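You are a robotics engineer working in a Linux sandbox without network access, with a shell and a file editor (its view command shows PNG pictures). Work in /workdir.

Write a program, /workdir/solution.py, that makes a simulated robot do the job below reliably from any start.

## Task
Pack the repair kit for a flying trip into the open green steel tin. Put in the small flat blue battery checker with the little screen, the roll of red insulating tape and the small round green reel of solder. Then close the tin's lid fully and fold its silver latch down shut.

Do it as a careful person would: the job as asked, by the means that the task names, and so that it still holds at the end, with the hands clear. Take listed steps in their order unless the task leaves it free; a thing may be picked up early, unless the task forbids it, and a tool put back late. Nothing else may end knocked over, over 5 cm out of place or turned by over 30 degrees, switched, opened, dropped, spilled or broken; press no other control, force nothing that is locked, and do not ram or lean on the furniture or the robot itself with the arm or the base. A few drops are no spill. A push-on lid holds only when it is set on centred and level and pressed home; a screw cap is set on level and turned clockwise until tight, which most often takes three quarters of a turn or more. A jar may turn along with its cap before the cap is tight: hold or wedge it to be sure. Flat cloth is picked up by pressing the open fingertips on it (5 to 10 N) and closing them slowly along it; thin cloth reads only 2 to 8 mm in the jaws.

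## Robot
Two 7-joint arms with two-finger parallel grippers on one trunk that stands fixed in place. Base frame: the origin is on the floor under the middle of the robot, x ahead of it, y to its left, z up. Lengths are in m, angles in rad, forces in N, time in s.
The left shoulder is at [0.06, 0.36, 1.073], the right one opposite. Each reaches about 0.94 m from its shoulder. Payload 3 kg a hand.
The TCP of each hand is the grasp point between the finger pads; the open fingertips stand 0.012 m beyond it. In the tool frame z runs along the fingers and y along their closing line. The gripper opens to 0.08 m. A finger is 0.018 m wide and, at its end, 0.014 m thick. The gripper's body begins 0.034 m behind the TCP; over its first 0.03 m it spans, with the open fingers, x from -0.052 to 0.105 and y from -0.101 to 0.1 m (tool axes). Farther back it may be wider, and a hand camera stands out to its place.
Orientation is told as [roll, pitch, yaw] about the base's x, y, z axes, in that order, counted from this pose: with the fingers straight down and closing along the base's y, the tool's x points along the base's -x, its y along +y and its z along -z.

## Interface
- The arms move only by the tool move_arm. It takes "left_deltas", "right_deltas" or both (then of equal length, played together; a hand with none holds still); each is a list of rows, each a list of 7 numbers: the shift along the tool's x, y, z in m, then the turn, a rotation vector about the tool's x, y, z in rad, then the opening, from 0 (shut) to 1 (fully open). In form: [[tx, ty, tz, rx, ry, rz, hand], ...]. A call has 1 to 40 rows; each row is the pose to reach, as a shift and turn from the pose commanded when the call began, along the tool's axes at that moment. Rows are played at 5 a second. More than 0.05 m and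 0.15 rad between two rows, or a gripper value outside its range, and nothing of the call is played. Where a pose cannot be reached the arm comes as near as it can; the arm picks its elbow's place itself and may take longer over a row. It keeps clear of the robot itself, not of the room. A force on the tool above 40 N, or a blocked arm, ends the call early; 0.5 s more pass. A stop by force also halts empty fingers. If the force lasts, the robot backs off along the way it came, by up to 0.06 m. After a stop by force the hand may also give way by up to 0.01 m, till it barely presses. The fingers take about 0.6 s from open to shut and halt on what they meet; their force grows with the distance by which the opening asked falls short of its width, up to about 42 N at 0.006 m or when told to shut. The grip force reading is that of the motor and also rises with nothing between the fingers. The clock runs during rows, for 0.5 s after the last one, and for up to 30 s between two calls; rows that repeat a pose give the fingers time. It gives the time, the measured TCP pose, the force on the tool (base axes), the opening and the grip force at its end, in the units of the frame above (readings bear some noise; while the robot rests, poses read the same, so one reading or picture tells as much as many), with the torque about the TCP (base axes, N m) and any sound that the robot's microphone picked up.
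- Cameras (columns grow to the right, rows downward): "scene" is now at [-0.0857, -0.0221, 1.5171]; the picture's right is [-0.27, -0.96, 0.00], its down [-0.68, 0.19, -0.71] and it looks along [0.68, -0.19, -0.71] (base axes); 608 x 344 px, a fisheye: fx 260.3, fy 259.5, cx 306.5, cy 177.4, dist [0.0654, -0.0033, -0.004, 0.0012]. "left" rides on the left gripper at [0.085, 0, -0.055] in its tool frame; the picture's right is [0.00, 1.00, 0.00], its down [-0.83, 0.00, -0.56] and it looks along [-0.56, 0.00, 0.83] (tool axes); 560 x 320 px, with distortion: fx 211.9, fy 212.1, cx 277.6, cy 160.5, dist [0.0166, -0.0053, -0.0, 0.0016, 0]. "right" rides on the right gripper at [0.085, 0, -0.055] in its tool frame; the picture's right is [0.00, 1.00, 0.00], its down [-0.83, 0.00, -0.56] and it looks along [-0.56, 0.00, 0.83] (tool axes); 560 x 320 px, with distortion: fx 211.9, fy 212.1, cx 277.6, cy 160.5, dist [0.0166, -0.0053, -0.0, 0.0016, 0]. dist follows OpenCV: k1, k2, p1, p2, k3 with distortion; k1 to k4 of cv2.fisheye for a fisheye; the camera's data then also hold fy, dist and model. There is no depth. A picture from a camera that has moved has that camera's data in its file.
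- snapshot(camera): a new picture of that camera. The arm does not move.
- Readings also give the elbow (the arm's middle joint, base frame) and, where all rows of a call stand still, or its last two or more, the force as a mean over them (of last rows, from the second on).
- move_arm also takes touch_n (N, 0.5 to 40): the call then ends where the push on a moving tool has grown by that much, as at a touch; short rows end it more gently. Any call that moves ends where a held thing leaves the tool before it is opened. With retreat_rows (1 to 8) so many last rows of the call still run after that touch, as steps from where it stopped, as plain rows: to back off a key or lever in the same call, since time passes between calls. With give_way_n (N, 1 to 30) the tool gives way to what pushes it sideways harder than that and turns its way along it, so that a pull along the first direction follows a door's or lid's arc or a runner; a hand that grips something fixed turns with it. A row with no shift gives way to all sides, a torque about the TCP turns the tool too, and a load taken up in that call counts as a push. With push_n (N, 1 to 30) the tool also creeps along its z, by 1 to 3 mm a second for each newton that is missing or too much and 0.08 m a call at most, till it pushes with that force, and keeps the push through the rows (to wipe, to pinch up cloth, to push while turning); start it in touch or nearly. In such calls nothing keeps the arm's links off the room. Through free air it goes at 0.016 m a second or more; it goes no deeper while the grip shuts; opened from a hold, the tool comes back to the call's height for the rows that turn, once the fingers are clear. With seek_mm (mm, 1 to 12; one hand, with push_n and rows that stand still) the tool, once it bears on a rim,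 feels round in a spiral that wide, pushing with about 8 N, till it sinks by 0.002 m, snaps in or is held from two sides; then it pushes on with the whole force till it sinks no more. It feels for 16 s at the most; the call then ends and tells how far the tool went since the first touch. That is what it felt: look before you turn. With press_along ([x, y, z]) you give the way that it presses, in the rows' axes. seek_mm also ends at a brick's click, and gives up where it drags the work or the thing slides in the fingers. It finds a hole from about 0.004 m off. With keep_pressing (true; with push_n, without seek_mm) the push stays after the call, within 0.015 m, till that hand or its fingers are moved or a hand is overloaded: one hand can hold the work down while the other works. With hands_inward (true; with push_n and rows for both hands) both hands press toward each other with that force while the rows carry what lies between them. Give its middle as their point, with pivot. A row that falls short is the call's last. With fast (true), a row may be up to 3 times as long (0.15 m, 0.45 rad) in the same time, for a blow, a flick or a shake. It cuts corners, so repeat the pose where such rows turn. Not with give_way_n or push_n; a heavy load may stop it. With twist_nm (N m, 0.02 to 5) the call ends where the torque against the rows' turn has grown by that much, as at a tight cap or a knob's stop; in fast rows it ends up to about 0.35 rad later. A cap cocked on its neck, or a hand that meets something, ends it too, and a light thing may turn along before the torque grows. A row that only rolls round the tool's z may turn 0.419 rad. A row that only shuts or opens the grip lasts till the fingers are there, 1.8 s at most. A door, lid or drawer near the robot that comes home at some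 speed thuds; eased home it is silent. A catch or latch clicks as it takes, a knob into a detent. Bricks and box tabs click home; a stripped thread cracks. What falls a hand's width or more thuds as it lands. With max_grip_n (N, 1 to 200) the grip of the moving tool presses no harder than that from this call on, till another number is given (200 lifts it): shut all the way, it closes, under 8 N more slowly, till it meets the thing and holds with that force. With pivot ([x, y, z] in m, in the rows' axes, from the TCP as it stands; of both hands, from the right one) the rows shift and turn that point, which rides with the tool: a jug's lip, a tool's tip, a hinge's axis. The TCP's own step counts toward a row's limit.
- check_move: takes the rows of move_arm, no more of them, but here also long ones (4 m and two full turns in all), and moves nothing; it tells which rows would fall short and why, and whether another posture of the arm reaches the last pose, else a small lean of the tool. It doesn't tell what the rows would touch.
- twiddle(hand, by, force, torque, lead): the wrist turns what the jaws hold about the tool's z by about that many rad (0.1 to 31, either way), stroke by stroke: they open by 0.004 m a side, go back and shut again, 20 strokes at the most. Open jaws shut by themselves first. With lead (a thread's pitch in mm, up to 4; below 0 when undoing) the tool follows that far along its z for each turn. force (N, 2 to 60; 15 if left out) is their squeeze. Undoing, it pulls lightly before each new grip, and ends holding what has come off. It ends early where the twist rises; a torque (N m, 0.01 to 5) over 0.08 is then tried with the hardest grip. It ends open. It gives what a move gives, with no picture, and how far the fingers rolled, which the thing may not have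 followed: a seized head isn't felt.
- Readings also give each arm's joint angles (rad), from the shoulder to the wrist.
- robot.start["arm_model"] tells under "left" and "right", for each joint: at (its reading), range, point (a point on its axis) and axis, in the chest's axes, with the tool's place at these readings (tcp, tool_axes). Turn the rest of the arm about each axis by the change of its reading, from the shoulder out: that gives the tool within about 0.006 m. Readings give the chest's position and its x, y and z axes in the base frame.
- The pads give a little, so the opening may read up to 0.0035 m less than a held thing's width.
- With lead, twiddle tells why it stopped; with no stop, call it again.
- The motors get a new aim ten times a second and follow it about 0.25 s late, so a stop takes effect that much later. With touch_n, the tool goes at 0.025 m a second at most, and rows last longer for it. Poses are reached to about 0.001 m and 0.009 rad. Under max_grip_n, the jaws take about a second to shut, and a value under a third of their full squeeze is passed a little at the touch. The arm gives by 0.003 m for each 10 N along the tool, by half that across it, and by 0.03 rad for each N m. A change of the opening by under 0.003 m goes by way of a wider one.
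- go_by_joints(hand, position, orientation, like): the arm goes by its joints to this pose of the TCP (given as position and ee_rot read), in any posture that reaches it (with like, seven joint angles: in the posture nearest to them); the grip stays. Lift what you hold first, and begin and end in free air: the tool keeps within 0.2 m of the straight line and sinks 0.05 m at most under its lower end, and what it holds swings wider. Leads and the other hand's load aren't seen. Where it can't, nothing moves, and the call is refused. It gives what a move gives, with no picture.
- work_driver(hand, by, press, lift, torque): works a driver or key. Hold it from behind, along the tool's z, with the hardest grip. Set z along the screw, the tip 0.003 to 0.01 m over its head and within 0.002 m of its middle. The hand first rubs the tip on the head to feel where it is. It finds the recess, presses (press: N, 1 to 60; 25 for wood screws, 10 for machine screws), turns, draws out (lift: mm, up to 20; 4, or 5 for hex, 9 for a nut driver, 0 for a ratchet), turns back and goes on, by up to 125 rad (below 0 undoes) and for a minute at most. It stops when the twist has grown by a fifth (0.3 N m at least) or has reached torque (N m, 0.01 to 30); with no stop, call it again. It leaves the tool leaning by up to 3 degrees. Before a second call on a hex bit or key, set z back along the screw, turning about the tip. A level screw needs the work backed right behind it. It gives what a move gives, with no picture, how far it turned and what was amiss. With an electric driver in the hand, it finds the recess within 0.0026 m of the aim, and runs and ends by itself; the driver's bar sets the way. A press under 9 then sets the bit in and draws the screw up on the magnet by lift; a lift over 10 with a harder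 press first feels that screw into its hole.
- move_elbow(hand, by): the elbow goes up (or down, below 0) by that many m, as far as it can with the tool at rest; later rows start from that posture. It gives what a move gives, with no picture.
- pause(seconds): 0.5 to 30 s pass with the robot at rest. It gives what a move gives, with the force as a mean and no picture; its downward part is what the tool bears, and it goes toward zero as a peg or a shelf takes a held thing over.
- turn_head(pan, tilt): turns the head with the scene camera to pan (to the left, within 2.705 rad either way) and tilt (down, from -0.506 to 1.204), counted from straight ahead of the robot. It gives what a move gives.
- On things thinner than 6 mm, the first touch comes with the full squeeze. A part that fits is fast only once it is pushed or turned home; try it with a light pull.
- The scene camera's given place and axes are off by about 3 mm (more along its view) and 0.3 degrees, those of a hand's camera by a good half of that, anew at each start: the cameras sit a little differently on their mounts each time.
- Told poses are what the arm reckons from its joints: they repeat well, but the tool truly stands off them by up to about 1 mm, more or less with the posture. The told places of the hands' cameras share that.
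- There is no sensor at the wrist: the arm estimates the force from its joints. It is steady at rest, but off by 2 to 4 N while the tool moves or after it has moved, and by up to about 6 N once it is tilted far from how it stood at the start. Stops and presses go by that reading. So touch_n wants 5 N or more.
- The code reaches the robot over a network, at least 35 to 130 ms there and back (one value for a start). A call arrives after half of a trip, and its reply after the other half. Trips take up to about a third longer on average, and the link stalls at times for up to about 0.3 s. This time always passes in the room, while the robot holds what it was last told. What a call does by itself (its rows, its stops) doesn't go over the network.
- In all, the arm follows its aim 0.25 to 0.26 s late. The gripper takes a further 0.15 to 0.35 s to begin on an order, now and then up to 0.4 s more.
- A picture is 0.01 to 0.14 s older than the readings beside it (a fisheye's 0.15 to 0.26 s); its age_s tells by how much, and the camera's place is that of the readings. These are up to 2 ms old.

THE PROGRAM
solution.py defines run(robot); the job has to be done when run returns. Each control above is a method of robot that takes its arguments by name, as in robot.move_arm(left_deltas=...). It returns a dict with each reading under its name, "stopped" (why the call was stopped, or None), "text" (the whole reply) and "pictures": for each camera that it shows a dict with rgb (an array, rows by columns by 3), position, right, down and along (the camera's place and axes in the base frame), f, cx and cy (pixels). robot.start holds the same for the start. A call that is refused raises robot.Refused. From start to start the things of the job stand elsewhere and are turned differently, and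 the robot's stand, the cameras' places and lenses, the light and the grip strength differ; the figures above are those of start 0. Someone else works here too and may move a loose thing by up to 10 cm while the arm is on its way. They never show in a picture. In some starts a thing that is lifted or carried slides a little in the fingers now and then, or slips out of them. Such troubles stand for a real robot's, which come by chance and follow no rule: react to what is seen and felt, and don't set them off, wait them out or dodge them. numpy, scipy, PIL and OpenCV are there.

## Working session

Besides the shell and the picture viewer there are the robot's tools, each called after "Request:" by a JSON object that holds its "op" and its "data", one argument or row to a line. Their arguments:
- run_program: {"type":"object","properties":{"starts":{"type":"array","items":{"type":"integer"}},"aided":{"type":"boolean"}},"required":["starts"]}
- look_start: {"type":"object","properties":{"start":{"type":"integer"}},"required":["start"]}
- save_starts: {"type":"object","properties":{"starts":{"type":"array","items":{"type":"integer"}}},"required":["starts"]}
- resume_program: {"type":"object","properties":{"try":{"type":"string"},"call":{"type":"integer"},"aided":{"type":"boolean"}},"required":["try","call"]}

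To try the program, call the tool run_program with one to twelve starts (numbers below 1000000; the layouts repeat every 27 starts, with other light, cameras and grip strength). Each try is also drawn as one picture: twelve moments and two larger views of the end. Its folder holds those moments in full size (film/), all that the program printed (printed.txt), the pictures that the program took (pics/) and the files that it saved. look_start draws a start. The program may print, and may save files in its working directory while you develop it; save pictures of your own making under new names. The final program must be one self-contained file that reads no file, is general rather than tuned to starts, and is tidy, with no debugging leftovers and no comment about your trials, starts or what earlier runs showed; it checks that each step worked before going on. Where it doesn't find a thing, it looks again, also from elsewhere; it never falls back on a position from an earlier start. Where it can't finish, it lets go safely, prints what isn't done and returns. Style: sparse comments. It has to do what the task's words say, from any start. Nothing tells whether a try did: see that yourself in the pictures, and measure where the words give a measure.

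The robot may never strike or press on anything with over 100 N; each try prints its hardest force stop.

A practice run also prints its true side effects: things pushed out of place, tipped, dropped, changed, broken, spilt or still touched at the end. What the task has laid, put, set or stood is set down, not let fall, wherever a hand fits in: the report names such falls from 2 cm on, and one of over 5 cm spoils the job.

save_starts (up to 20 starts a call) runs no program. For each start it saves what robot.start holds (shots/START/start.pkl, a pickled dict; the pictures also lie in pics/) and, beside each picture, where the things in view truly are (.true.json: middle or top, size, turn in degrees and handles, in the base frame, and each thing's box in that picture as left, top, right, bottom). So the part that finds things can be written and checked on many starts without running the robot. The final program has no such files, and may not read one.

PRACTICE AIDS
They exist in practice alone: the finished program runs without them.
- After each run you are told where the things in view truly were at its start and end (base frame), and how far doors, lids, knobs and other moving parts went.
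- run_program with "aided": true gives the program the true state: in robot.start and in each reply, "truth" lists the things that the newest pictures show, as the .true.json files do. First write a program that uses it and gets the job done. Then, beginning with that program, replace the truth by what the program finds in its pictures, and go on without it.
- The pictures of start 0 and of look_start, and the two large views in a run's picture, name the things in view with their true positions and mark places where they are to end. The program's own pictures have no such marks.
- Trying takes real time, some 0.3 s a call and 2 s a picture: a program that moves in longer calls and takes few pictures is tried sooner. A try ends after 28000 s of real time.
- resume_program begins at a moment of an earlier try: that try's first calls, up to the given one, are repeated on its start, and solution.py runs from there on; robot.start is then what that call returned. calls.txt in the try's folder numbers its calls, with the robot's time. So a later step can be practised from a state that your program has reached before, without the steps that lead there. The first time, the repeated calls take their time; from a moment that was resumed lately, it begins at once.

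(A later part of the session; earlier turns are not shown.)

```bash
cd /workdir && cat src/c_plan.py
```

```text
# ---------------------------------------------------------------- planning

TIGHT = 0.0035
TRUNK = np.array([(-0.12, 0, z, 0.1) for z in (1.0, 1.2, 1.4, 1.55)])
CAMERA_AT, CAMERA_AIM = np.array([0.085, 0, -0.055]), unit([-0.45, 0, 0.89])
GRASP_HEIGHT = {"checker": 0.018, "tape": 0.016, "reel": 0.016}
APPROACH, DEEPEST, HIGHEST_FALL = 0.1, 0.052, 0.044
JOINT_WEIGHTS = np.array([1, 1.5, 1, 1.2, 0.6, 0.6, 0.3])


def opening_for(name):
    return min(0.08, SIZES[name][0] + 0.022)


def thing_spheres(name, place):
    """Centres of spheres of 0.01 m radius round the outline of a thing that lies at place (x, y, z, yaw)."""
    width, length, height = SIZES[name]
    if name == "checker":
        flat = grid((0.01 - width / 2, width / 2 - 0.01), (0.01 - length / 2, 0, length / 2 - 0.01))
    else:
        flat = (width / 2 - 0.01) * turn(2, np.arange(8) * np.pi / 4)[:, :2, 0]
    return place[:3] + np.c_[flat, np.full(len(flat), 0.01)] @ turn(2, place[3]).T


class Space:
    """What one arm has to keep clear of: the bench, the tin, loose things and the rest of the robot."""

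    def __init__(self, arm, tin, things, others):
        self.arm, self.tin, self.things = arm, tin, things
        centres, radii = others
        self.others = np.vstack([np.c_[centres, radii][radii > 0.02], TRUNK])

    def _gap(self, centres, radii, tin, with_latch):
        index = np.arange(len(radii))
        finger, link = index < 2 * len(FINGER_SPHERES), index >= 2 * len(FINGER_SPHERES) + len(HAND_SPHERES)
        tin = tin or self.tin
        # The camera's stalk may come down onto the rim.
        gap = tin.distance(centres, with_latch) + np.select([radii < 0.006, link], [TIGHT, -0.007], 0)
        gap = np.minimum(gap, centres[..., 2] - tin.origin[2] - np.select([finger, link], [-0.003, 0.07], 0.012))
        for name, place in self.things.items():
            half = np.array(SIZES[name]) / 2
            gap = np.minimum(gap, box_distance((centres - place[:3]) @ turn(2, place[3]), half * EZ, half))
        return (gap - radii).min(-1)

    def tool_gap(self, poses, width, tin=None, with_latch=True):
        return self._gap(*tool_spheres(poses[..., :3], axes_of(poses), width), tin, with_latch)

    def gap(self, q, width, tin=None, with_latch=True, load=None):
        centres, radii = self.arm.spheres(q, width)
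        big = radii > 0.02
        own, other = centres[..., big, :], self.others[:, :3]
        squares = (own ** 2).sum(-1)[..., None] + (other ** 2).sum(-1) - 2 * own @ other.T
        robot = (np.sqrt(np.maximum(squares, 0)) - self.others[:, 3]).min(-1) - radii[big]
        gap = np.minimum(self._gap(centres, radii, tin, with_latch), robot.min(-1) - 0.02)
        if load is not None:
            p, R = self.arm.pose(q)
            gap = np.minimum(gap, self.tin.distance(p[..., None, :] + load @ transposed(R)).min(-1) - 0.01)
        return gap

    def postures(self, poses, width, need, tin=None, with_latch=True):
        """Clear postures for the poses: joint angles, pose index and awkwardness."""
        usable = np.flatnonzero(self.tool_gap(poses, width, tin, with_latch) > need)
        q, index = self.arm.postures(poses[usable])
        # One posture for each pose and band of elbow places is enough.
        side = np.sign(q[:, 4]) * np.round(self.arm.swivel(q) / rad(15))
        awkward = self.awkwardness(q)
        order = np.argsort(awkward)
        keep = order[np.unique((index * 64 + side)[order], return_index=True)[1]]
        gap = self.gap(q[keep], width, tin, with_latch)
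        keep = keep[gap > need]
        return q[keep], usable[index[keep]], awkward[keep]

    def awkwardness(self, q):
        return 0.5 * self.arm.swivel(q) ** 2 + 2 * np.maximum(0.35 - self.arm.slack(q), 0) + 0.1 * np.abs(q[..., 2])

    def sees(self, eyes, target, radius=0.025):
        rim = target + radius * np.array([EX, -EX, EY, -EY])
        return ~self.tin.hides(eyes[:, None], rim).any(-1)

    def passable(self, q, keys, width, need, load=None):
        keys = np.c_[np.array(keys)[:, :5], np.unwrap(np.array(keys)[:, 5])]
        path, ok = self.arm.follow(q[None], between(keys, [4] * (len(keys) - 1))[None])
        return bool(ok[0] and (self.gap(path[0, 1:], width, load=load) > need).all())

    def route(self, start, goal, width, load=None, bench=None):
        """The cost and the postures of a way through free air, over the bench where that can be; or None."""
        arm, floor, rng = self.arm, self.tin.origin[2], np.random.default_rng(0)
        ends, roomy = np.array([start, goal]), 0.035 if load is None else 0.022
        end_gaps, end_places = np.minimum(self.gap(ends, width, load=load), roomy), arm.pose(ends)[0]
        reach, lowest = np.hypot(*end_places[:, :2].T).max() + 0.06, min(end_places[:, 2].min(), floor + 0.16) - 0.01

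        def clear(q, spare=0.0):
            away = np.abs(q[:, None] - ends).max(-1)
            need = np.minimum((end_gaps - 0.003 + 0.03 * away).min(-1), roomy) + spare
            p, R = arm.pose(q)
            tame = (np.hypot(p[:, 0], p[:, 1]) < reach) & (p[:, 2] > lowest) & (R[:, 2, 2] < -0.35)
            return tame & (self.gap(q, width, load=load) > need)

        def joined(a, b):
            return clear(np.linspace(a, b, int(np.abs(b - a).max() / 0.03) + 3)[1:-1]).all()

        def cost(a, b):
            p = arm.pose(np.linspace(a, b, 5))[0]
            dear = 1 + 2 * np.maximum(p[..., 2] - floor - 0.2, 0) + (6 * bench.off_bench(p) if bench else 0)
            length = np.linalg.norm(np.diff(p, axis=0), axis=-1).sum(0)
            return 0.08 + length * dear.mean(0) + 0.1 * np.linalg.norm((b - a) * JOINT_WEIGHTS, axis=-1)

        if joined(start, goal) and not (bench and bench.off_bench(arm.pose(np.linspace(*ends, 5))[0]).any()):
            return cost(start, goal), [goal]
        share = np.clip(rng.uniform(-0.3, 1.3, (700, 1)), 0, 1)
        q = start + share * (goal - start) + rng.normal(size=(700, 7)) * rng.uniform(0, 0.35, (700, 1))
        poses = pose_of(*arm.pose(q))
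        poses[:, :3] = end_places[0] + share * (end_places[1] - end_places[0]) + rng.uniform(0, 0.28, (700, 1)) * EZ
        poses[:, :2] += rng.normal(size=(700, 2)) * rng.uniform(0, 0.15, (700, 1))
        poses[:, 3:5] *= rng.uniform(0.3, 1, (700, 1))
        q = arm.follow(q, poses[:, None])[0][:, 0]
        q = q[arm.slack(q) > 0.08]
        nodes = np.vstack([ends, q[clear(q, 0.003)][:300]])
        apart = np.linalg.norm((nodes[:, None] - nodes) * JOINT_WEIGHTS, axis=-1)
        near = (apart.argsort(1).argsort(1) < 12) | (rng.uniform(size=apart.shape) < 0.01)
        near[:2] = True
        i, j = np.nonzero(np.triu(near | near.T, 1))
        fine = clear((nodes[i] + nodes[j]) / 2)
        graph = np.zeros(apart.shape)
        graph[i[fine], j[fine]] = cost(nodes[i[fine]], nodes[j[fine]])
        proven = set()
        for _ in range(150):
            total, before = dijkstra(graph, directed=False, indices=1, return_predecessors=True)
            if not np.isfinite(total[0]):
                break
            chain = [0]
            while chain[-1] != 1:
                chain.append(before[chain[-1]])
            for edge in {tuple(sorted(pair)) for pair in zip(chain, chain[1:])} - proven:
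                if not joined(*nodes[list(edge)]):
                    graph[edge] = 0
                    break
                proven.add(edge)
            else:
                return total[0], list(nodes[chain[1:]])
        return None


class Plan:
    def __init__(self, **fields):
        self.__dict__.update(fields)


def in_batches(cost, size=150, most=2400):
    """Indices of the cheapest options first; later batches also sample the dearer ones."""
    order = np.argsort(cost)
    order = spread(order[np.isfinite(cost[order])], size, most - size)
    return (order[i:i + size] for i in range(0, len(order), size))


def grasp_poses(name, place):
    """Poses that take a thing between the pads, and their costs."""
    pitches = rad([-20, -10, 0, 10, 20, 30, 38])
    if name == "checker":
        side, skew, shift, pitch = grid((-1, 1), rad([-12, 0, 12]), (-0.022, -0.008, 0, 0.012, 0.025), pitches).T
        yaw = place[3] + side * np.pi / 2 + skew
        cost = 4 * np.abs(skew) + 25 * np.abs(shift)
    else:
        yaw, shift, pitch = grid(rad(np.arange(0, 360, 15)), [0], pitches).T
        cost = skew = 0 * shift
    at = place[:3] - shift[:, None] * turn(2, yaw - skew)[:, :, 0] + GRASP_HEIGHT[name] * EZ
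    return np.c_[at, 0 * yaw, pitch, yaw], cost + 1.2 * np.abs(pitch)


def tin_target(tin, name, pile):
    """Poses that let a thing go deep in the tin; the hand fits only with its camera outside the front wall."""
    rest = pile[2] - tin.origin[2] + GRASP_HEIGHT[name]
    heights = max(rest + 0.003, DEEPEST) + np.array([0, 0.004, 0.008, 0.012, 0.016, 0.021, 0.027])
    roll, pitch, wall, z = grid(rad([-8, -4, 0, 4, 8]), rad(np.arange(-24, 10, 3)), (0.04, 0.046, 0.052, 0.058), heights).T
    poses = np.c_[0 * z, 0 * z, z, roll, pitch, np.full(len(z), np.pi / 2 + tin.yaw)]
    R, depth = tin.axes.T @ axes_of(poses), TIN_H - z
    x = R[:, 0, 2] * (0.034 + np.maximum(depth, 0.034)) / 2
    y = -TIN_Y + (wall - depth * R[:, 2, 0]) / -R[:, 1, 0]
    poses[:, :3] = tin.world(np.c_[x, y, z])
    ways_out = np.c_[0 * z, np.tan(np.minimum(pitch, 0)), 1 + 0 * z] @ tin.axes.T
    cost = np.abs(pitch) + 4 * np.abs(roll) + (5 if pile[2] - tin.origin[2] < 0.01 else 30) * np.abs(y - tin.local(pile)[1])
    return Plan(poses=poses, ways_out=ways_out, cost=cost, rest=pile[2], rim=tin.origin[2] + TIN_H, tilt_cost=0.7)


def bench_target(bench, name, place):
    """Poses that set a thing down at a place on the bench."""
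    poses, cost = grasp_poses(name, place)
    keep = (np.linalg.norm(poses[:, :2] - place[:2], axis=-1) < 0.001) & (np.abs(poses[:, 4]) < rad(35))
    if name == "checker":
        keep &= np.abs(np.cos(poses[:, 5] - place[3])) < 0.01
    poses = shifted(poses[keep], 0.002 * EZ)
    cost = cost[keep] + bench.crowding(poses, opening_for(name))
    return Plan(poses=poses, ways_out=np.tile(EZ, (len(poses), 1)), cost=cost, rest=place[2], rim=place[2] + TIN_H,
                tilt_cost=30.0)


def risen(poses, ways, z):
    return shifted(poses, ways * (z - poses[:, 2])[:, None])


def spread(order, head, tail):
    """The first few of a ranking and a thinning sample of the rest."""
    if len(order) <= head + tail:
        return order
    return order[np.unique(np.r_[np.arange(head), np.geomspace(head, len(order) - 1, tail).astype(int)])]


def plan_entries(space, name, target):
    """The target's poses that this arm can go down to, each with a posture."""
    arm, width = space.arm, opening_for(name)
    above = risen(target.poses, target.ways_out, target.rim + 0.045)
    reachable = np.unique(arm.postures(above, 0.15)[1])
    q, index, awkward = space.postures(target.poses[reachable], width, TIGHT)
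    index = reachable[index]
    cost = target.cost[index] + awkward
    keep = spread(np.argsort(cost + 80 * target.poses[index, 2]), 300, 500)
    path, ok = arm.follow(q[keep], between(np.stack([target.poses, above], 1)[index[keep]], [4]))
    keep = spread(keep[ok & (space.gap(path, width) > TIGHT).all(-1)], 30, 120)
    return Plan(q=q[keep], poses=target.poses[index[keep]], ways_out=target.ways_out[index[keep]], cost=cost[keep],
                rest=target.rest, rim=target.rim, tilt_cost=target.tilt_cost)


def plan_grasps(space, bench, name, place):
    """The grasps that this arm can take while its camera sees the thing, with the postures that hover before them."""
    width = opening_for(name)
    poses, cost = grasp_poses(name, place)
    hovers = backed(poses, APPROACH)
    fine = space.tool_gap(hovers, width) > 0.008
    fine &= space.sees(hovers[:, :3] + axes_of(hovers) @ CAMERA_AT, place[:3] + 0.02 * EZ)
    poses, cost = poses[fine], cost[fine] + bench.crowding(poses[fine], width)
    q, index, awkward = space.postures(poses, width, TIGHT + 0.002)
    keep = spread(np.argsort(cost[index] + awkward), 150, 350)
    poses, cost = poses[index[keep]], cost[index[keep]] + awkward[keep]
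    path, ok = space.arm.follow(q[keep], between(np.stack([poses, backed(poses, APPROACH)], 1), [3]))
    ok &= (space.gap(path, width) > [TIGHT, TIGHT, TIGHT, 0.008]).all(-1)
    return poses[ok], path[ok, -1], cost[ok]


def plan_carry(space, bench, name, place, entries):
    """The cheapest way for this arm to take a thing to one of the entries, or None."""
    arm, tin, width = space.arm, space.tin, opening_for(name)
    grasps, hovers, grasp_cost = plan_grasps(space, bench, name, place) if len(entries.q) else ([], [], [])
    if not len(grasps):
        return None
    # The closing jaws turn the thing square to them.
    load = np.array([thing_spheres(name, np.r_[place[:3], yaw + np.pi / 2]) for yaw in grasps[:, 5]])
    load = (load - grasps[:, None, :3]) @ axes_of(grasps)
    load[..., 1] -= load[..., 1].mean(-1, keepdims=True)
    r, g = grid(np.arange(len(entries.q)), np.arange(len(grasps))).astype(int).T
    held = entries.poses[r, None, :3] + load[g] @ transposed(axes_of(entries.poses))[r]
    drop, fall = held[..., 2].min(-1) - 0.01 - entries.rest, held[..., 2].mean(-1) - 0.01 - entries.rest
    cost = entries.cost[r] + grasp_cost[g] + entries.tilt_cost * np.abs(grasps[g, 4] - entries.poses[r, 4])
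    cost += 30 * fall + 150 * np.maximum(fall - 0.031, 0) + 25 * drop
    rank = cost + 0.4 * np.linalg.norm((hovers[g] - entries.q[r]) * JOINT_WEIGHTS, axis=-1)
    fine = np.flatnonzero((drop > 0) & (fall < HIGHEST_FALL))
    fine = fine[tin.distance(held[fine]).min(-1) > 0.01 + TIGHT]
    fine = spread(fine[np.argsort(rank[fine])], 100, 300)
    r, g, drop, fall, cost = (v[fine] for v in (r, g, drop, fall, cost))

    goals = entries.poses[r]
    above = risen(goals, entries.ways_out[r], entries.rim + goals[:, 2] - drop - entries.rest + 0.03)
    path, ok = arm.follow(entries.q[r], between(np.stack([goals, above], 1), [5]))
    ok &= (space.gap(path, width, load=load[g, None]) > np.r_[[TIGHT] * 5, 0.007]).all(-1)
    best, tried = None, []
    for k in np.flatnonzero(ok):
        ends = np.array([hovers[g[k]], path[k, -1]])
        if any(np.abs((ends - other) * JOINT_WEIGHTS).max() < 0.3 for other in tried):
            continue
        tried.append(ends)
        way = space.route(*ends, width, load[g[k]], bench)
        if way:
            best = cheapest([best, Plan(side=arm.side, cost=cost[k] + 1.5 * way[0], start=ends[0], grasp=grasps[g[k]],
                                        load=load[g[k]], way=way[1], above=above[k], goal=goals[k], fall=fall[k],
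                                        drop=drop[k], spot=None)])
        if len(tried) >= (3 if best else 8):
            break
    return best


def cheapest(plans):
    return min(filter(None, plans), key=lambda plan: plan.cost, default=None)


def reach_cost(space, poses, width):
    """For each pose, how awkward it is to reach; without end where it cannot be done."""
    _, index, awkward = space.postures(poses.reshape(-1, 6), width, TIGHT)
    cost = np.full(poses.size // 6, np.inf)
    np.minimum.at(cost, index, awkward)
    return cost.reshape(poses.shape[:-1])


def plan_relay(spaces, bench, name, place, entries, limit):
    """A carry to a bare spot from which the thing goes into the tin for less than the limit, or None."""
    tin, things, width = spaces[0].tin, spaces[0].things, opening_for(name)
    spots = tin.origin + grid(*[np.arange(-0.48, 0.49, 0.04)] * 2, [0])
    room = np.minimum(bench.free(spots, things), tin.distance(spots + 0.02 * EZ) - 0.01)
    spots, room = spots[room > 0.052], room[room > 0.052]
    poses = np.zeros((len(spots), 16, 6))
    poses[..., :3], poses[..., 4:] = spots[:, None] + 0.02 * EZ, grid((0, 0.3), tin.yaw + np.arange(8) * np.pi / 4)
    reach = [np.sort(reach_cost(space, poses, width))[:, :3].mean(-1) for space in spaces]
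    firsts = [i for i, space in enumerate(spaces) if len(plan_grasps(space, bench, name, place)[0])]
    seconds = [j for j in (0, 1) if len(entries[j].q)]
    remote = 2 * np.linalg.norm(spots - tin.world([0, -0.15, 0]), axis=-1) + 10 * np.maximum(0.08 - room, 0)
    turns = (0, 1, -1, 2) if name == "checker" else (0,)
    options = [(reach[i][k] + reach[j][k] + entries[j].cost.min() + remote[k] + 0.15 * abs(n), i, j, k, n)
               for i in firsts for j in seconds for k in range(len(spots)) for n in turns]
    tried, best = [], None
    for cost, i, j, k, n in sorted(options):
        if not np.isfinite(cost) or len(tried) > (3 if best else 12):
            break
        if any((i, j, n) == other and np.linalg.norm(spots[k] - at) < 0.07 for other, at in tried):
            continue
        tried.append(((i, j, n), spots[k]))
        spot = np.r_[spots[k], tin.yaw + n * np.pi / 4]
        onward = plan_carry(spaces[j], bench, name, spot, entries[j])
        if onward and onward.cost < limit:
            plan = plan_carry(spaces[i], bench, name, place, plan_entries(spaces[i], name, bench_target(bench, name, spot)))
            if plan:
                plan.spot, plan.cost = spot, onward.cost + 0.5 * plan.cost
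                best = cheapest([best, plan])
    return best


PRESS_WIDTH = {"checker": 0.0, "tape": 0.036, "reel": 0.0}


def plan_drag(space, bench, name, place):
    """A way to draw a thing out of a tight place with the fingertips pressed on its top, or None."""
    tin, width = space.tin, PRESS_WIDTH[name]
    length, heading = grid((0.05, 0.08, 0.11), rad(np.arange(0, 360, 20))).T
    shifts = length[:, None] * turn(2, heading)[:, :, 0]
    track = place[:3] + shifts[:, None] * np.linspace(0, 1, 6)[:, None]
    room = np.minimum(bench.free(track, space.things), tin.distance(track + 0.01 * EZ))
    open_air = np.minimum(tin.distance(track[:, -1] + 0.05 * EZ), tin.distance(track[:, -1] + 0.25 * EZ))
    shift_cost = 20 * np.maximum(0.15 - open_air, 0) + 30 * np.maximum(0.07 - room[:, -1], 0) + 3 * length
    shift_cost[room[:, 1:].min(-1) < min(room[0, 0] - 0.002, 0.045)] = np.inf
    rolls = (0,) if width else rad([-12, 0, 12])
    angles = grid(rolls, rad([-20, -10, 0, 15, 30]), rad(np.arange(0, 360, 15)))
    top = place[:3] + turn(2, place[3]) @ ([0, -0.006, 0.02] if name == "checker" else [0, 0, SIZES[name][2]])
    poses = np.c_[np.tile(top, (len(angles), 1)), angles]
    poses = shifted(backed(poses, 0.012), 0.009 * np.abs(np.sin(angles[:, 1:2])) * EZ)
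    q, index, awkward = space.postures(poses, width, TIGHT + 0.002)
    a, b = grid(np.arange(len(q)), np.arange(len(shifts))).astype(int).T
    cost = (awkward + np.abs(poses[index, 3:5]) @ [3, 1.5] + bench.crowding(poses[index], width))[a] + shift_cost[b]
    for batch in in_batches(cost):
        press = poses[index[a[batch]]]
        end = shifted(press, shifts[b[batch]])
        keys = np.stack([backed(press, 0.08), press, end, backed(end, 0.08)], 1)
        back, ok_back = space.arm.follow(q[a[batch]], between(keys[:, 1::-1], [3]))
        path, ok = space.arm.follow(q[a[batch]], between(keys[:, 1:], [4, 3]))
        ok &= ok_back & (space.gap(np.concatenate([back, path], 1), width) > TIGHT).all(-1)
        if ok.any():
            k = ok.argmax()
            return Plan(side=space.arm.side, cost=cost[batch[k]], keys=keys[k], start=back[k, -1])
    return None


def plan_view(space, target, distances, q_now, steepness=1.0, avoid=()):
    """Postures, best first, from which the hand's camera sees a point."""
    pitch, yaw, far = grid(rad([-35, -20, -5, 10, 25]), rad(np.arange(0, 360, 20)), distances).T
    poses = np.c_[np.zeros((len(yaw), 4)), pitch, yaw]
    R = axes_of(poses)
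    eyes = target - far[:, None] * (R @ CAMERA_AIM)
    poses[:, :3] = eyes - R @ CAMERA_AT
    slant = np.arccos(-(R @ CAMERA_AIM)[:, 2])
    cost = steepness * slant + 3 * (far - min(distances))
    for eye in avoid:
        cost += 12 * np.maximum(0.2 - np.linalg.norm(eyes - eye, axis=-1), 0)
    fine = space.sees(eyes, target) & (poses[:, 2] > space.tin.origin[2] + 0.16)
    q, index, awkward = space.postures(poses[fine], 0.08, 0.03)
    cost = cost[fine][index] + awkward + 0.12 * np.abs(q - q_now).sum(-1)
    order = np.argsort(cost)
    return q[order], cost[order]


LATCH_GRIP = np.array([0, -0.033, 0.008])
LID_STEPS = np.linspace(0, 1, 11)


def lid_poses(tin, flip, roll, pitch_open, pitch_shut, steps=LID_STEPS):
    """Poses that pinch the latch by its edges while the lid swings shut; the latch swivels between the pads."""
    places = np.array([tin.hinged(tin.lid * (1 - s), tin.latch).on_latch(LATCH_GRIP) for s in steps])
    poses = np.zeros((len(flip), len(steps), 6))
    poses[..., :3] = places
    lean = pitch_open[:, None] + (pitch_shut - pitch_open)[:, None] * steps
    poses[..., 3] = roll[:, None]
    poses[..., 4] = lean * flip[:, None]
    poses[..., 5] = tin.yaw + flip[:, None] * np.pi / 2
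    return poses


def plan_lid(space):
    arm, tin = space.arm, space.tin
    options = grid((1, -1), rad([-14, -7, 0, 7, 14]), rad(np.arange(-60, 61, 15)), rad([-60, -45, -30, -15, 0, 15]))
    poses = lid_poses(tin, *options.T)
    shut = tin.hinged(0, tin.latch)
    fine = space.tool_gap(poses[:, -1], 0.056, shut, False) > 0.005
    options, poses = options[fine], poses[fine]
    q, index, awkward = space.postures(poses[:, 0], 0.07, 0.005, with_latch=False)
    _, roll, first, last = options[index].T
    # Turning the hand along with the lid lessens the slip between the pads.
    cost = awkward + 6 * np.abs(roll) + 0.4 * (last - first) + 0.6 * np.abs(last + 0.3) + 0.4 * np.abs(first)
    for batch in in_batches(cost):
        swing = poses[index[batch]]
        leave = shifted(swing[:, -1:], 0.04 * EZ)
        path, ok = arm.follow(q[batch], np.concatenate([swing, leave], 1))
        back, ok_back = arm.follow(q[batch], np.stack([backed(swing[:, 0], d) for d in (0.03, 0.06)], 1))
        ok &= ok_back
        batch, path, back = batch[ok], path[ok], back[ok]
        ok = (space.gap(back, 0.07, with_latch=False) > [0.005, 0.012]).all(-1)
        for t, s in enumerate(np.r_[LID_STEPS, 1]):
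            ok &= space.gap(path[:, t], 0.056, tin.hinged(tin.lid * (1 - s), tin.latch), False) > 0.005
        if ok.any():
            batch, path, back = batch[ok], path[ok], back[ok]
            total = cost[batch] + space.awkwardness(path).max(-1)
            k = total.argmin()
            return Plan(side=arm.side, cost=total[k], start=back[k, -1], grip=options[index[batch[k]]][:, None])
    return None


LATCH_FACE = -TIN_Y - 0.009
FOLD_STEPS = (3, 2, 2, 2)


def fold_poses(tin, roll, pitch, yaw, low):
    """Poses that take the shut fingertips down onto the latch and then press it against the front wall."""
    poses = np.zeros((len(yaw), 5, 6))
    poses[..., 3:] = np.c_[roll, pitch, yaw][:, None]
    tips = grid((-0.009, 0.009), (-0.012, 0.012), (0.012,)) @ transposed(axes_of(poses[:, 0]))
    lead = np.c_[tips[..., 0].mean(-1), tips[..., 1].max(-1), tips[..., 2].min(-1)]
    track = np.array([(0, -0.021, 0.08), (0, -0.021, 0.03), (0, -0.017, 0.005), (0, -0.01, 0), (0, 0, 0)])
    poses[..., :3] = tin.world(track + (np.c_[0 * low, 0 * low + LATCH_FACE, low] - lead)[:, None])
    poses[..., 5] += tin.yaw
    return poses


def plan_fold(space):
    arm, tin = space.arm, space.tin
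    yaws = rad([-130, -110, -90, -70, -50, 50, 70, 90, 110, 130])
    options = grid(rad([-20, -10, 0, 10, 20]), rad(np.arange(-40, 41, 10)), yaws, (0.097, 0.102, 0.107))
    keys = fold_poses(tin, *options.T)
    q, index, awkward = space.postures(keys[:, -1], 0.0, TIGHT, with_latch=False)
    lean = axes_of(keys[index, 0])[:, :, 2] @ tin.axes
    roll, _, yaw, low = options[index].T
    cost = awkward + 2 * np.abs(lean[:, 1] - 0.25) + 1.5 * np.abs(roll) + np.abs(np.cos(yaw)) + 60 * (low - 0.097)
    for batch in in_batches(cost):
        path, ok = arm.follow(q[batch], between(keys[index[batch], ::-1], FOLD_STEPS[::-1]))
        batch, path = batch[ok], path[ok]
        ok = (space.gap(path, 0.0, with_latch=False) > TIGHT).all(-1) & (space.gap(path[:, -1], 0.0) > 0.008)
        if ok.any():
            batch, path = batch[ok], path[ok]
            total = cost[batch] + space.awkwardness(path).max(-1)
            k = total.argmin()
            return Plan(side=arm.side, cost=total[k], start=path[k, -1], grip=options[index[batch[k]]][:, None])
    return None
```

```bash
cd /workdir && cat src/d_see.py
```

```text
# ---------------------------------------------------------------- seeing

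BENCH_TINT = np.array([0.14, -0.13])


def ramp(v, low, high):
    return np.clip((v - low) / (high - low), 0, 1)


def chroma(rgb):
    rgb = np.maximum(rgb, 0) + 4
    return np.log(rgb[..., (0, 2)] / rgb[..., 1:2])


def likeness(kind, tone):
    """How well colours, as log red/green and blue/green against the bench's, suit a kind of thing."""
    a, b = tone[..., 0], tone[..., 1]
    green = -(a + b) / 2
    if kind == "tin":
        return ramp(green, 0.05, 0.16) * ramp(a, 0.06, -0.08)
    if kind == "reel":
        return ramp(green, 0.15, 0.28) * ramp(b - a, 0.15, 0.35)
    if kind == "tape":
        return ramp(a, 0.4, 0.7) * ramp(b, -0.5, -0.3)
    if kind == "port":
        return ramp(b, -0.2, -0.5) * ramp(a, 0.5, 0.3)
    return ramp(b - a, 0.25, 0.45) * ramp(b, 0.03, 0.12)


class View:
    """One picture with its camera, and which of its pixels the robot itself covers."""

    def __init__(self, picture, spheres, tint):
        self.eye = np.array(picture["position"], float)
        self.axes = np.array([picture[key] for key in ("right", "down", "along")], float).T
        self.focal = np.array([picture["f"], picture.get("fy", picture["f"])])
        self.middle = np.array([picture["cx"], picture["cy"]]) - 0.5
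        self.dist = np.array(picture.get("dist", np.zeros(5)), float)
        self.fisheye = picture.get("model") == "fisheye"
        self.rgb = np.asarray(picture["rgb"], np.float32)
        self.rays = self._rays()
        self.covered = self._covered(*spheres)
        smooth = cv2.GaussianBlur(self.rgb, (0, 0), 0.8)
        self.light, tone = smooth.mean(-1), chroma(smooth)
        self.tint, self.bench_light = self._bench_colour(tone, tint)
        self.tone = tone - self.tint
        self.green = likeness("tin", self.tone)[..., None].astype(np.float32)

    def _rays(self):
        height, width = self.rgb.shape[:2]
        lens = np.array([[self.focal[0], 0, self.middle[0]], [0, self.focal[1], self.middle[1]], [0, 0, 1]])
        pixels = grid(np.arange(height), np.arange(width))[:, None, ::-1].copy()
        flat = (cv2.fisheye if self.fisheye else cv2).undistortPoints(pixels, lens, self.dist).reshape(height, width, 2)
        return (unit(np.dstack([flat, np.ones((height, width))])) @ self.axes.T).astype(np.float32)

    def _covered(self, centres, radii):
        far = np.linalg.norm(centres - self.eye, axis=-1)
        apart = far > radii + 0.035
        cone = np.cos(np.arcsin(radii[apart] / far[apart]) + 0.012)
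        coarse = (self.rays[::4, ::4] @ unit(centres[apart] - self.eye).T > cone).any(-1)
        covered = cv2.resize(coarse.astype(np.uint8), self.rgb.shape[1::-1], interpolation=cv2.INTER_NEAREST) > 0
        return covered | (self.rays @ self.axes[:, 2] < np.cos(rad(62)))

    def _bench_colour(self, tone, tint):
        """The commonest dark colour near the last known one."""
        dark = (self.light > 15) & (self.light < 95) & ~self.covered
        tones, lights, found = tone[dark][::5], self.light[dark][::5], tint
        for _ in range(6):
            weights = np.exp(-((tones - found) ** 2).sum(-1) / (2 * 0.05 ** 2))
            if weights.sum() < 600:
                return tint, 50.0
            found = weights @ tones / weights.sum()
        return found, weights @ lights / weights.sum()

    def pixels(self, P):
        x, y, z = np.moveaxis((P - self.eye) @ self.axes, -1, 0)
        k, r = self.dist, np.hypot(x, y) + 1e-9
        if self.fisheye:
            t = np.arctan2(r, z)
            r_out = t * np.polyval([*k[::-1], 1], t * t)
        else:
            t = np.minimum(r / np.maximum(z, 1e-6), 2.0)
            r_out = t * np.polyval([k[4], k[1], k[0], 1], t * t)
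        return self.middle + self.focal * np.stack([x, y], -1) * (r_out / r)[..., None]

    def sample(self, image, P, tin=None):
        """The image's values at these points, and which of the points can be seen."""
        uv = np.round(self.pixels(P)).astype(int)
        u, v = np.moveaxis(np.clip(uv, 0, np.array(self.light.shape[::-1]) - 1), -1, 0)
        seen = (u == uv[..., 0]) & (v == uv[..., 1]) & ~self.covered[v, u]
        return image[v, u], seen & ~tin.hides(self.eye, P) if tin else seen

    def outside(self, rays, corners):
        """The angle by which rays miss a convex body; below zero where they meet it."""
        d = (corners - self.eye) @ self.axes
        d[:, 2] = np.maximum(d[:, 2], 0.005)
        hull = d[cv2.convexHull((d[:, :2] / d[:, 2:]).astype(np.float32), returnPoints=False)[:, 0]]
        sides = unit(np.cross(np.roll(hull, -1, 0), hull)) @ self.axes.T
        return (sides.astype(np.float32) @ rays.T).max(0)


class Patch:
    """The pixels of a view on and round a model, about a cell apart."""

    def __init__(self, view, image, bodies, cell, margin, tin=None):
        self.view = view
        corners = np.vstack(bodies)
        self.far = np.linalg.norm(corners.mean(0) - view.eye)
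        stride = max(1, int(cell * view.focal[0] / self.far))
        self.soft = (0.35 + 0.25 * stride) / view.focal[0]
        if stride > 1:
            image = cv2.GaussianBlur(image, (0, 0), 0.4 * stride).reshape(image.shape)
        rays = view.rays[::stride, ::stride].reshape(-1, 3)
        toward = unit(corners - view.eye)
        axis = unit(toward.mean(0))
        near = np.flatnonzero(rays @ axis > np.cos(np.arccos((toward @ axis).min()) + margin / self.far))
        near = near[np.min([view.outside(rays[near], body) for body in bodies], 0) < margin / self.far]
        keep = ~view.covered[::stride, ::stride].ravel()[near]
        if tin:
            keep &= ~tin.hides(view.eye, view.eye + rays[near] * (corners[:, 2].mean() - view.eye[2]) / rays[near, 2:])
        self.share = keep.mean() * view.sample(view.light, corners)[1].mean() if len(near) else 0.0
        self.rays = rays[near[keep]]
        self.values = image[::stride, ::stride].reshape(len(rays), -1)[near[keep]]

    def layers(self, parts):
        """How much of each pixel shows the background and each of the parts, painted in order."""
        layers, rest = [], 1.0
        for corners in parts[::-1]:
            cover = 0.5 - 0.5 * np.tanh(self.view.outside(self.rays, corners) / (2 * self.soft))
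            layers.append(cover * rest)
            rest = rest * (1 - cover)
        return np.stack([rest] + layers[::-1], -1)

    def paint(self, parts, colours=None):
        """The parts' colours that match the picture best, what is left over, and a weight for each pixel."""
        layers, weights = self.layers(parts), np.ones(len(self.rays))
        fixed = colours is not None
        tolerance = 0.5 if fixed else 0.5 * self.view.bench_light
        for _ in range(1 if fixed else 3):
            if not fixed:
                A = layers.T * weights
                colours = np.linalg.solve(A @ layers + 0.1 * np.eye(len(A)), A @ self.values + 0.1 * self.values.mean(0))
            rest = self.values - layers @ colours
            weights = 1 / (1 + (rest ** 2).mean(-1) / tolerance ** 2)
        return colours, rest, weights / tolerance ** 2


def align(patches, model, place, steps, rounds, colours=None):
    """Move a model's place, in the coordinates with a step other than zero, till it matches the patches."""
    free = np.diag(steps)[np.flatnonzero(steps)]
    for _ in range(rounds):
        parts, nudged = model(place), [model(place + 0.3 * step) for step in free]
        H, g = 0.3 * np.eye(len(free)), np.zeros(len(free))
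        for patch in patches:
            paints, rest, weights = patch.paint(parts, colours)
            J = np.stack([patch.layers(other) @ paints - patch.values + rest for other in nudged]) / 0.3
            weighted = (J * weights[:, None]).reshape(len(free), -1)
            H += weighted @ J.reshape(len(free), -1).T
            g += weighted @ rest.ravel()
        move = 1.5 * np.linalg.solve(H, g)
        place = place + move / max(1, np.abs(move).max() / 6) @ free
        if np.abs(move).max() < 0.05:
            break
    return place


def block(x, y, z):
    return grid(x, y, z)


def drum(radius, heights):
    ring = 1.006 * radius * turn(2, np.arange(16) * np.pi / 8)[:, :, 0]
    return np.vstack([ring + z * EZ for z in heights])


# Each thing's whole body first, then its top and what is on that, with their usual colours.
LOOKS = {
    "checker": [(block((-0.031, 0.031), (-0.044, 0.044), (0, 0.019)), (20, 30, 45)),
                (block((-0.031, 0.031), (-0.044, 0.044), [0.019]), (50, 75, 100)),
                (block((-0.026, 0.026), (-0.039, -0.031), [0.019]), (115, 130, 145)),
                (block((-0.024, 0.024), (-0.024, 0.002), [0.02]), (160, 180, 160)),
                (block((-0.0105, 0.0105), (0.021, 0.035), (0.02, 0.026)), (170, 135, 55))],
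    "tape": [(drum(0.031, (0, 0.019)), (70, 10, 10)), (drum(0.031, [0.019]), (150, 40, 35)),
             (drum(0.021, [0.019]), (170, 125, 100)), (drum(0.016, [0.019]), (18, 14, 10))],
    "reel": [(drum(0.024, (0, 0.022)), (45, 60, 50)), (drum(0.024, [0.022]), (50, 105, 75))],
}
BENCH_RGB = (46, 40, 35)
TIN_BODY = block((-TIN_X, TIN_X), (-TIN_Y, TIN_Y), (0, TIN_H))
TIN_LID = block((-TIN_X, TIN_X), (-0.132, 0), (-0.001, 0.002))
TIN_COLOURS = np.array([[0.0], [1.0], [1.0]])
CELL = 0.004
MAP = CELL * grid(np.arange(-25, 290), np.arange(-290, 290)).reshape(315, 580, 2)
IN_REACH = (np.hypot(MAP[..., 0] - 0.06, np.abs(MAP[..., 1]) - 0.36) < 0.95) & (np.hypot(*MAP.T).T > 0.3)


def plane(z):
    return np.dstack([MAP, np.full(MAP.shape[:2], z)])


def peaks(score, least, apart, count):
    """The map's cells with the highest scores."""
    top = (score == ndimage.maximum_filter(score, int(2 * apart / CELL) + 1)) & (score > least) & IN_REACH
    return [tuple(cell) for cell in np.argwhere(top)[np.argsort(-score[top])[:count]]]


def tin_model(place):
    tin = Tin(*place)
    return [tin.world(TIN_BODY), tin.on_lid(TIN_LID)]


def tin_patches(views, place, cell, margin):
    patches = [Patch(view, view.green, tin_model(place), cell, margin) for view in views]
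    return [patch for patch in patches if len(patch.rays) > 60]


def tin_match(patches, place):
    """The overlap of the model's outline with what is green."""
    both = either = 1e-6
    for patch in patches:
        model = patch.layers(tin_model(place)) @ TIN_COLOURS
        both, either = both + np.minimum(model, patch.values).sum(), either + np.maximum(model, patch.values).sum()
    return both / either if patches else 0.0


def fit_tin(views, place, level=False, swing=False):
    """The place (x, y, z, yaw, lid angle) that suits the views best near the one given, and the match."""
    steps = np.array([0.002, 0.002, 0.002 * level, 0.02, 0.03 * swing])
    for cell, margin in ((0.01, 0.04), (0.005, 0.02), (0.003, 0.012)):
        patches = tin_patches(views, place, cell, margin)
        place = align(patches, tin_model, place, steps * cell / 0.005, 8, TIN_COLOURS)
    return place, tin_match(patches, place)


def find_tin(views, bench, lid=LID_OPEN):
    green, seen = np.array([view.sample(view.green[..., 0], plane(bench + 0.08)) for view in views]).swapaxes(0, 1)
    score = ndimage.gaussian_filter((green * seen).sum(0) / np.maximum(seen.sum(0), 1), 0.04 / CELL)
    found = []
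    for cell in peaks(score, 0.2, 0.07, 3):
        starts = [np.array([*MAP[cell], bench, yaw, lid]) for yaw in rad(np.arange(0, 360, 20))]
        patches = tin_patches(views, starts[0] * [1, 1, 1, 1, 0], 0.018, 0.2)
        for start in starts:
            place = align(patches, tin_model, start, np.array([0.007, 0.007, 0, 0.05, 0]), 6, TIN_COLOURS)
            found.append((tin_match(patches, place), place))
        if max(match for match, _ in found) > 0.7:
            break
    best = sorted(found, key=lambda pair: -pair[0])[:3]
    return max((fit_tin(views, place, level=len(views) > 1) for _, place in best), key=lambda pair: pair[1],
               default=(None, 0.0))


def lid_standing(views, tin):
    """How green it is where only an open lid would show, or None where the views cannot tell."""
    points = tin.hinged(LID_OPEN, LATCH_OPEN).on_lid(grid(np.linspace(-0.09, 0.09, 19), np.linspace(-0.12, -0.03, 10), [0]))
    shown = []
    for view in views:
        green, seen = view.sample(view.green[..., 0], points)
        shown += list(green[seen & (view.outside(unit(points - view.eye), tin.world(TIN_BODY)) > 0.015)])
    return np.mean(shown) if len(shown) > 20 else None


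def thing_model(name):
    return lambda place: [place[:3] + part @ turn(2, place[3]).T for part, _ in LOOKS[name]]


def template(name, yaw):
    """The thing on the bench as seen from above, at the map's scale."""
    half = int((np.abs(LOOKS[name][0][0] @ turn(2, yaw).T).max() + 0.008) / CELL)
    image = np.full((8 * half + 4, 8 * half + 4, 3), BENCH_RGB, np.float32)
    for part, colour in LOOKS[name]:
        corners = (part @ turn(2, yaw).T)[:, 1::-1] * 4 / CELL + 4 * half + 1.5
        cv2.fillConvexPoly(image, cv2.convexHull(np.round(corners).astype(np.int32)), colour)
    return cv2.GaussianBlur(cv2.resize(image, None, fx=0.25, fy=0.25, interpolation=cv2.INTER_AREA), (0, 0), 0.6)


def contrasts(image):
    """Colours with their differences stressed over their brightness."""
    return (image - 0.6 * image.mean(-1, keepdims=True)).astype(np.float32)


def spot(view, name, z, tin, region):
    """Places in a region of the map where the view looks most like the thing."""
    image, seen = view.sample(cv2.GaussianBlur(view.rgb, (0, 0), 0.6), plane(z + 0.02), tin)
    image = contrasts(np.where(seen[..., None], image, np.array(BENCH_RGB) * view.bench_light / 45))
    yaws = rad(np.arange(0, 360, 20)) if name == "checker" else [0.0]
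    scores = []
    for yaw in yaws:
        pattern = contrasts(template(name, yaw))
        padded = cv2.copyMakeBorder(image, *[len(pattern) // 2] * 4, cv2.BORDER_REPLICATE)
        scores.append(cv2.matchTemplate(padded, pattern, cv2.TM_CCOEFF_NORMED))
    tone, _ = view.sample(view.tone, plane(z + 0.02))
    coloured = ndimage.uniform_filter(likeness(name, tone) * seen, 13) > 0.08
    best, score = np.argmax(scores, 0), np.max(scores, 0) * coloured * region
    return [(score[cell], np.array([*MAP[cell], z, yaws[best[cell]]])) for cell in peaks(score, 0.3, 0.025, 3)]


def thing_match(patch, name, place):
    """How well shape and colours in the patch suit the thing, from 0 to 1."""
    parts, limit = thing_model(name)(place), patch.view.bench_light
    colours, rest, _ = patch.paint(parts)
    # The sides glint, so they do not count.
    counts = 1 - patch.layers(parts)[:, 1:2]
    rest, spread = (np.minimum(contrasts(v) ** 2, limit ** 2) for v in (rest, patch.values - patch.values.mean(0)))
    explained = 1 - (counts * rest).sum() / (counts * spread).sum()
    tone, light = chroma(colours) - patch.view.tint, colours.mean(-1)
    suits = likeness(name, tone[2]) * (1 - likeness(name, tone[0]))
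    if name == "checker":
        suits *= 0.6 + 0.4 * likeness("port", tone[5]) * ramp(light[4] / max(light[2], 1), 1.15, 1.5)
    if name == "tape":
        suits *= ramp(colours[4, 0] / max(colours[2, 0], 1), 0.9, 0.7)
    return suits * ramp(explained, 0.35, 0.85)


def fit_thing(views, name, start, tin):
    """The place (x, y, z, yaw) of a thing near the one given, and the match; near views count most."""
    model, steps = thing_model(name), np.array([0.002, 0.002, 0, 0.05 * (name == "checker")])
    fits = [(start, 0.0, 0.1)]
    for view in views:
        place = start
        for cell, margin in ((0.005, 0.022), (0.002, 0.011)):
            patch = Patch(view, view.rgb, model(place)[:1], cell, margin, tin)
            if patch.share < 0.5 or len(patch.rays) < 40:
                break
            place = align([patch], model, place, steps * cell / 0.004, 6)
        else:
            fits.append((place, thing_match(patch, name, place), (patch.share / patch.far) ** 2))
    places, matches, weights = map(np.array, zip(*fits))
    return np.average(places, 0, weights * matches ** 2 + 1e-9), np.average(matches, 0, weights)


def find_thing(views, name, z, tin, region=IN_REACH):
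    """The best place for a thing that rests at height z, and its match."""
    spots = sorted((pair for view in views for pair in spot(view, name, z, tin, region)), key=lambda pair: -pair[0])
    fits = [(None, 0.0)]
    for i, (_, place) in enumerate(spots):
        if all(np.linalg.norm(place[:2] - other[:2]) > 0.02 for _, other in spots[:i]):
            fits.append(fit_thing(views, name, place, tin))
    return max(fits, key=lambda pair: pair[1])


def seen_in_tin(view, name, tin, z):
    """The share of a thing's top that shows in the tin by its colour, and the middle of that."""
    points = tin.world(grid(np.arange(-0.106, 0.107, 0.002), np.arange(-0.062, 0.063, 0.002), [z]))
    values, seen = view.sample(likeness(name, view.tone), points, tin)
    shown = (values > 0.6) & seen
    width, length, _ = SIZES[name]
    return shown.sum() * 0.002 ** 2 / (width * length), points[shown].mean(0) if shown.any() else None


class Bench:
    """A map of the bench top: where it ends, where it is bare and where clutter stands."""

    def __init__(self, views, tin, things):
        self.z = tin.origin[2]
        points, votes, weight = plane(self.z), 0.0, 1e-6
        for view in views:
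            a, b = view.tone[..., 0], view.tone[..., 1]
            light = view.light / view.bench_light
            plain = (np.abs(a + b) < 0.13) & (b - a > -0.13) & (b - a < 0.33) & (light > 0.42) & (light < 2)
            values, seen = view.sample(plain, points, tin)
            rays = unit(points - view.eye).reshape(-1, 3)
            for name, place in things.items():
                seen &= view.outside(rays, thing_model(name)(place)[0]).reshape(seen.shape) > 0.025
            seen = seen * (view.eye[2] - self.z) / np.linalg.norm(points - view.eye, axis=-1) ** 4
            votes, weight = votes + values * seen, weight + seen
        plain, known = votes / weight, weight > 0.05
        for place in things.values():
            under = ~known & (np.linalg.norm(MAP - place[:2], axis=-1) < 0.085)
            plain[under], known[under] = 1, True
        bare = ndimage.median_filter((plain > 0.5) | ~known, 3) & known
        away = np.linalg.norm(MAP - tin.origin[:2], axis=-1)
        labels, _ = ndimage.label(ndimage.binary_opening(bare & (plain > 0.75) & (away < 0.7), iterations=7))
        cells = np.argwhere(np.isin(labels, labels[(away < 0.35) & (labels > 0)]) | (away < 0.06))
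        top = np.zeros(bare.shape, np.uint8)
        cv2.fillConvexPoly(top, cv2.convexHull(cells[:, ::-1].astype(np.int32)), 1)
        self.inside = CELL * ndimage.distance_transform_edt(top)
        behind = MAP @ unit(tin.origin[:2]) > np.linalg.norm(tin.origin[:2]) + 0.1
        self.clutter = CELL * ndimage.distance_transform_edt(~(known & ~bare & ((self.inside > 0.012) | behind)))
        self.room = np.minimum(CELL * ndimage.distance_transform_edt(bare), self.inside)

    @staticmethod
    def at(values, P):
        cell = np.clip(np.round((P[..., :2] - MAP[0, 0]) / CELL).astype(int), 0, np.array(values.shape) - 1)
        return values[cell[..., 0], cell[..., 1]]

    def off_bench(self, P):
        return ramp(self.at(self.inside, P), 0.05, 0.0)

    def free(self, P, things):
        """The distance from points to the bench's edge, to clutter and to these things."""
        gaps = [np.linalg.norm(P[..., :2] - place[:2], axis=-1) - SIZES[name][1] / 2 for name, place in things.items()]
        return np.min([self.at(self.room, P)] + gaps, 0)

    def crowding(self, poses, width):
        """A cost for the low parts of the hand that come over clutter."""
        centres, radii = tool_spheres(poses[..., :3], axes_of(poses), width)
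        over = ramp(radii - self.at(self.clutter, centres), -0.006, 0.004)
        return (over * np.interp(centres[..., 2] - radii - self.z, (0.01, 0.03, 0.08), (6, 2, 0))).max(-1)
```

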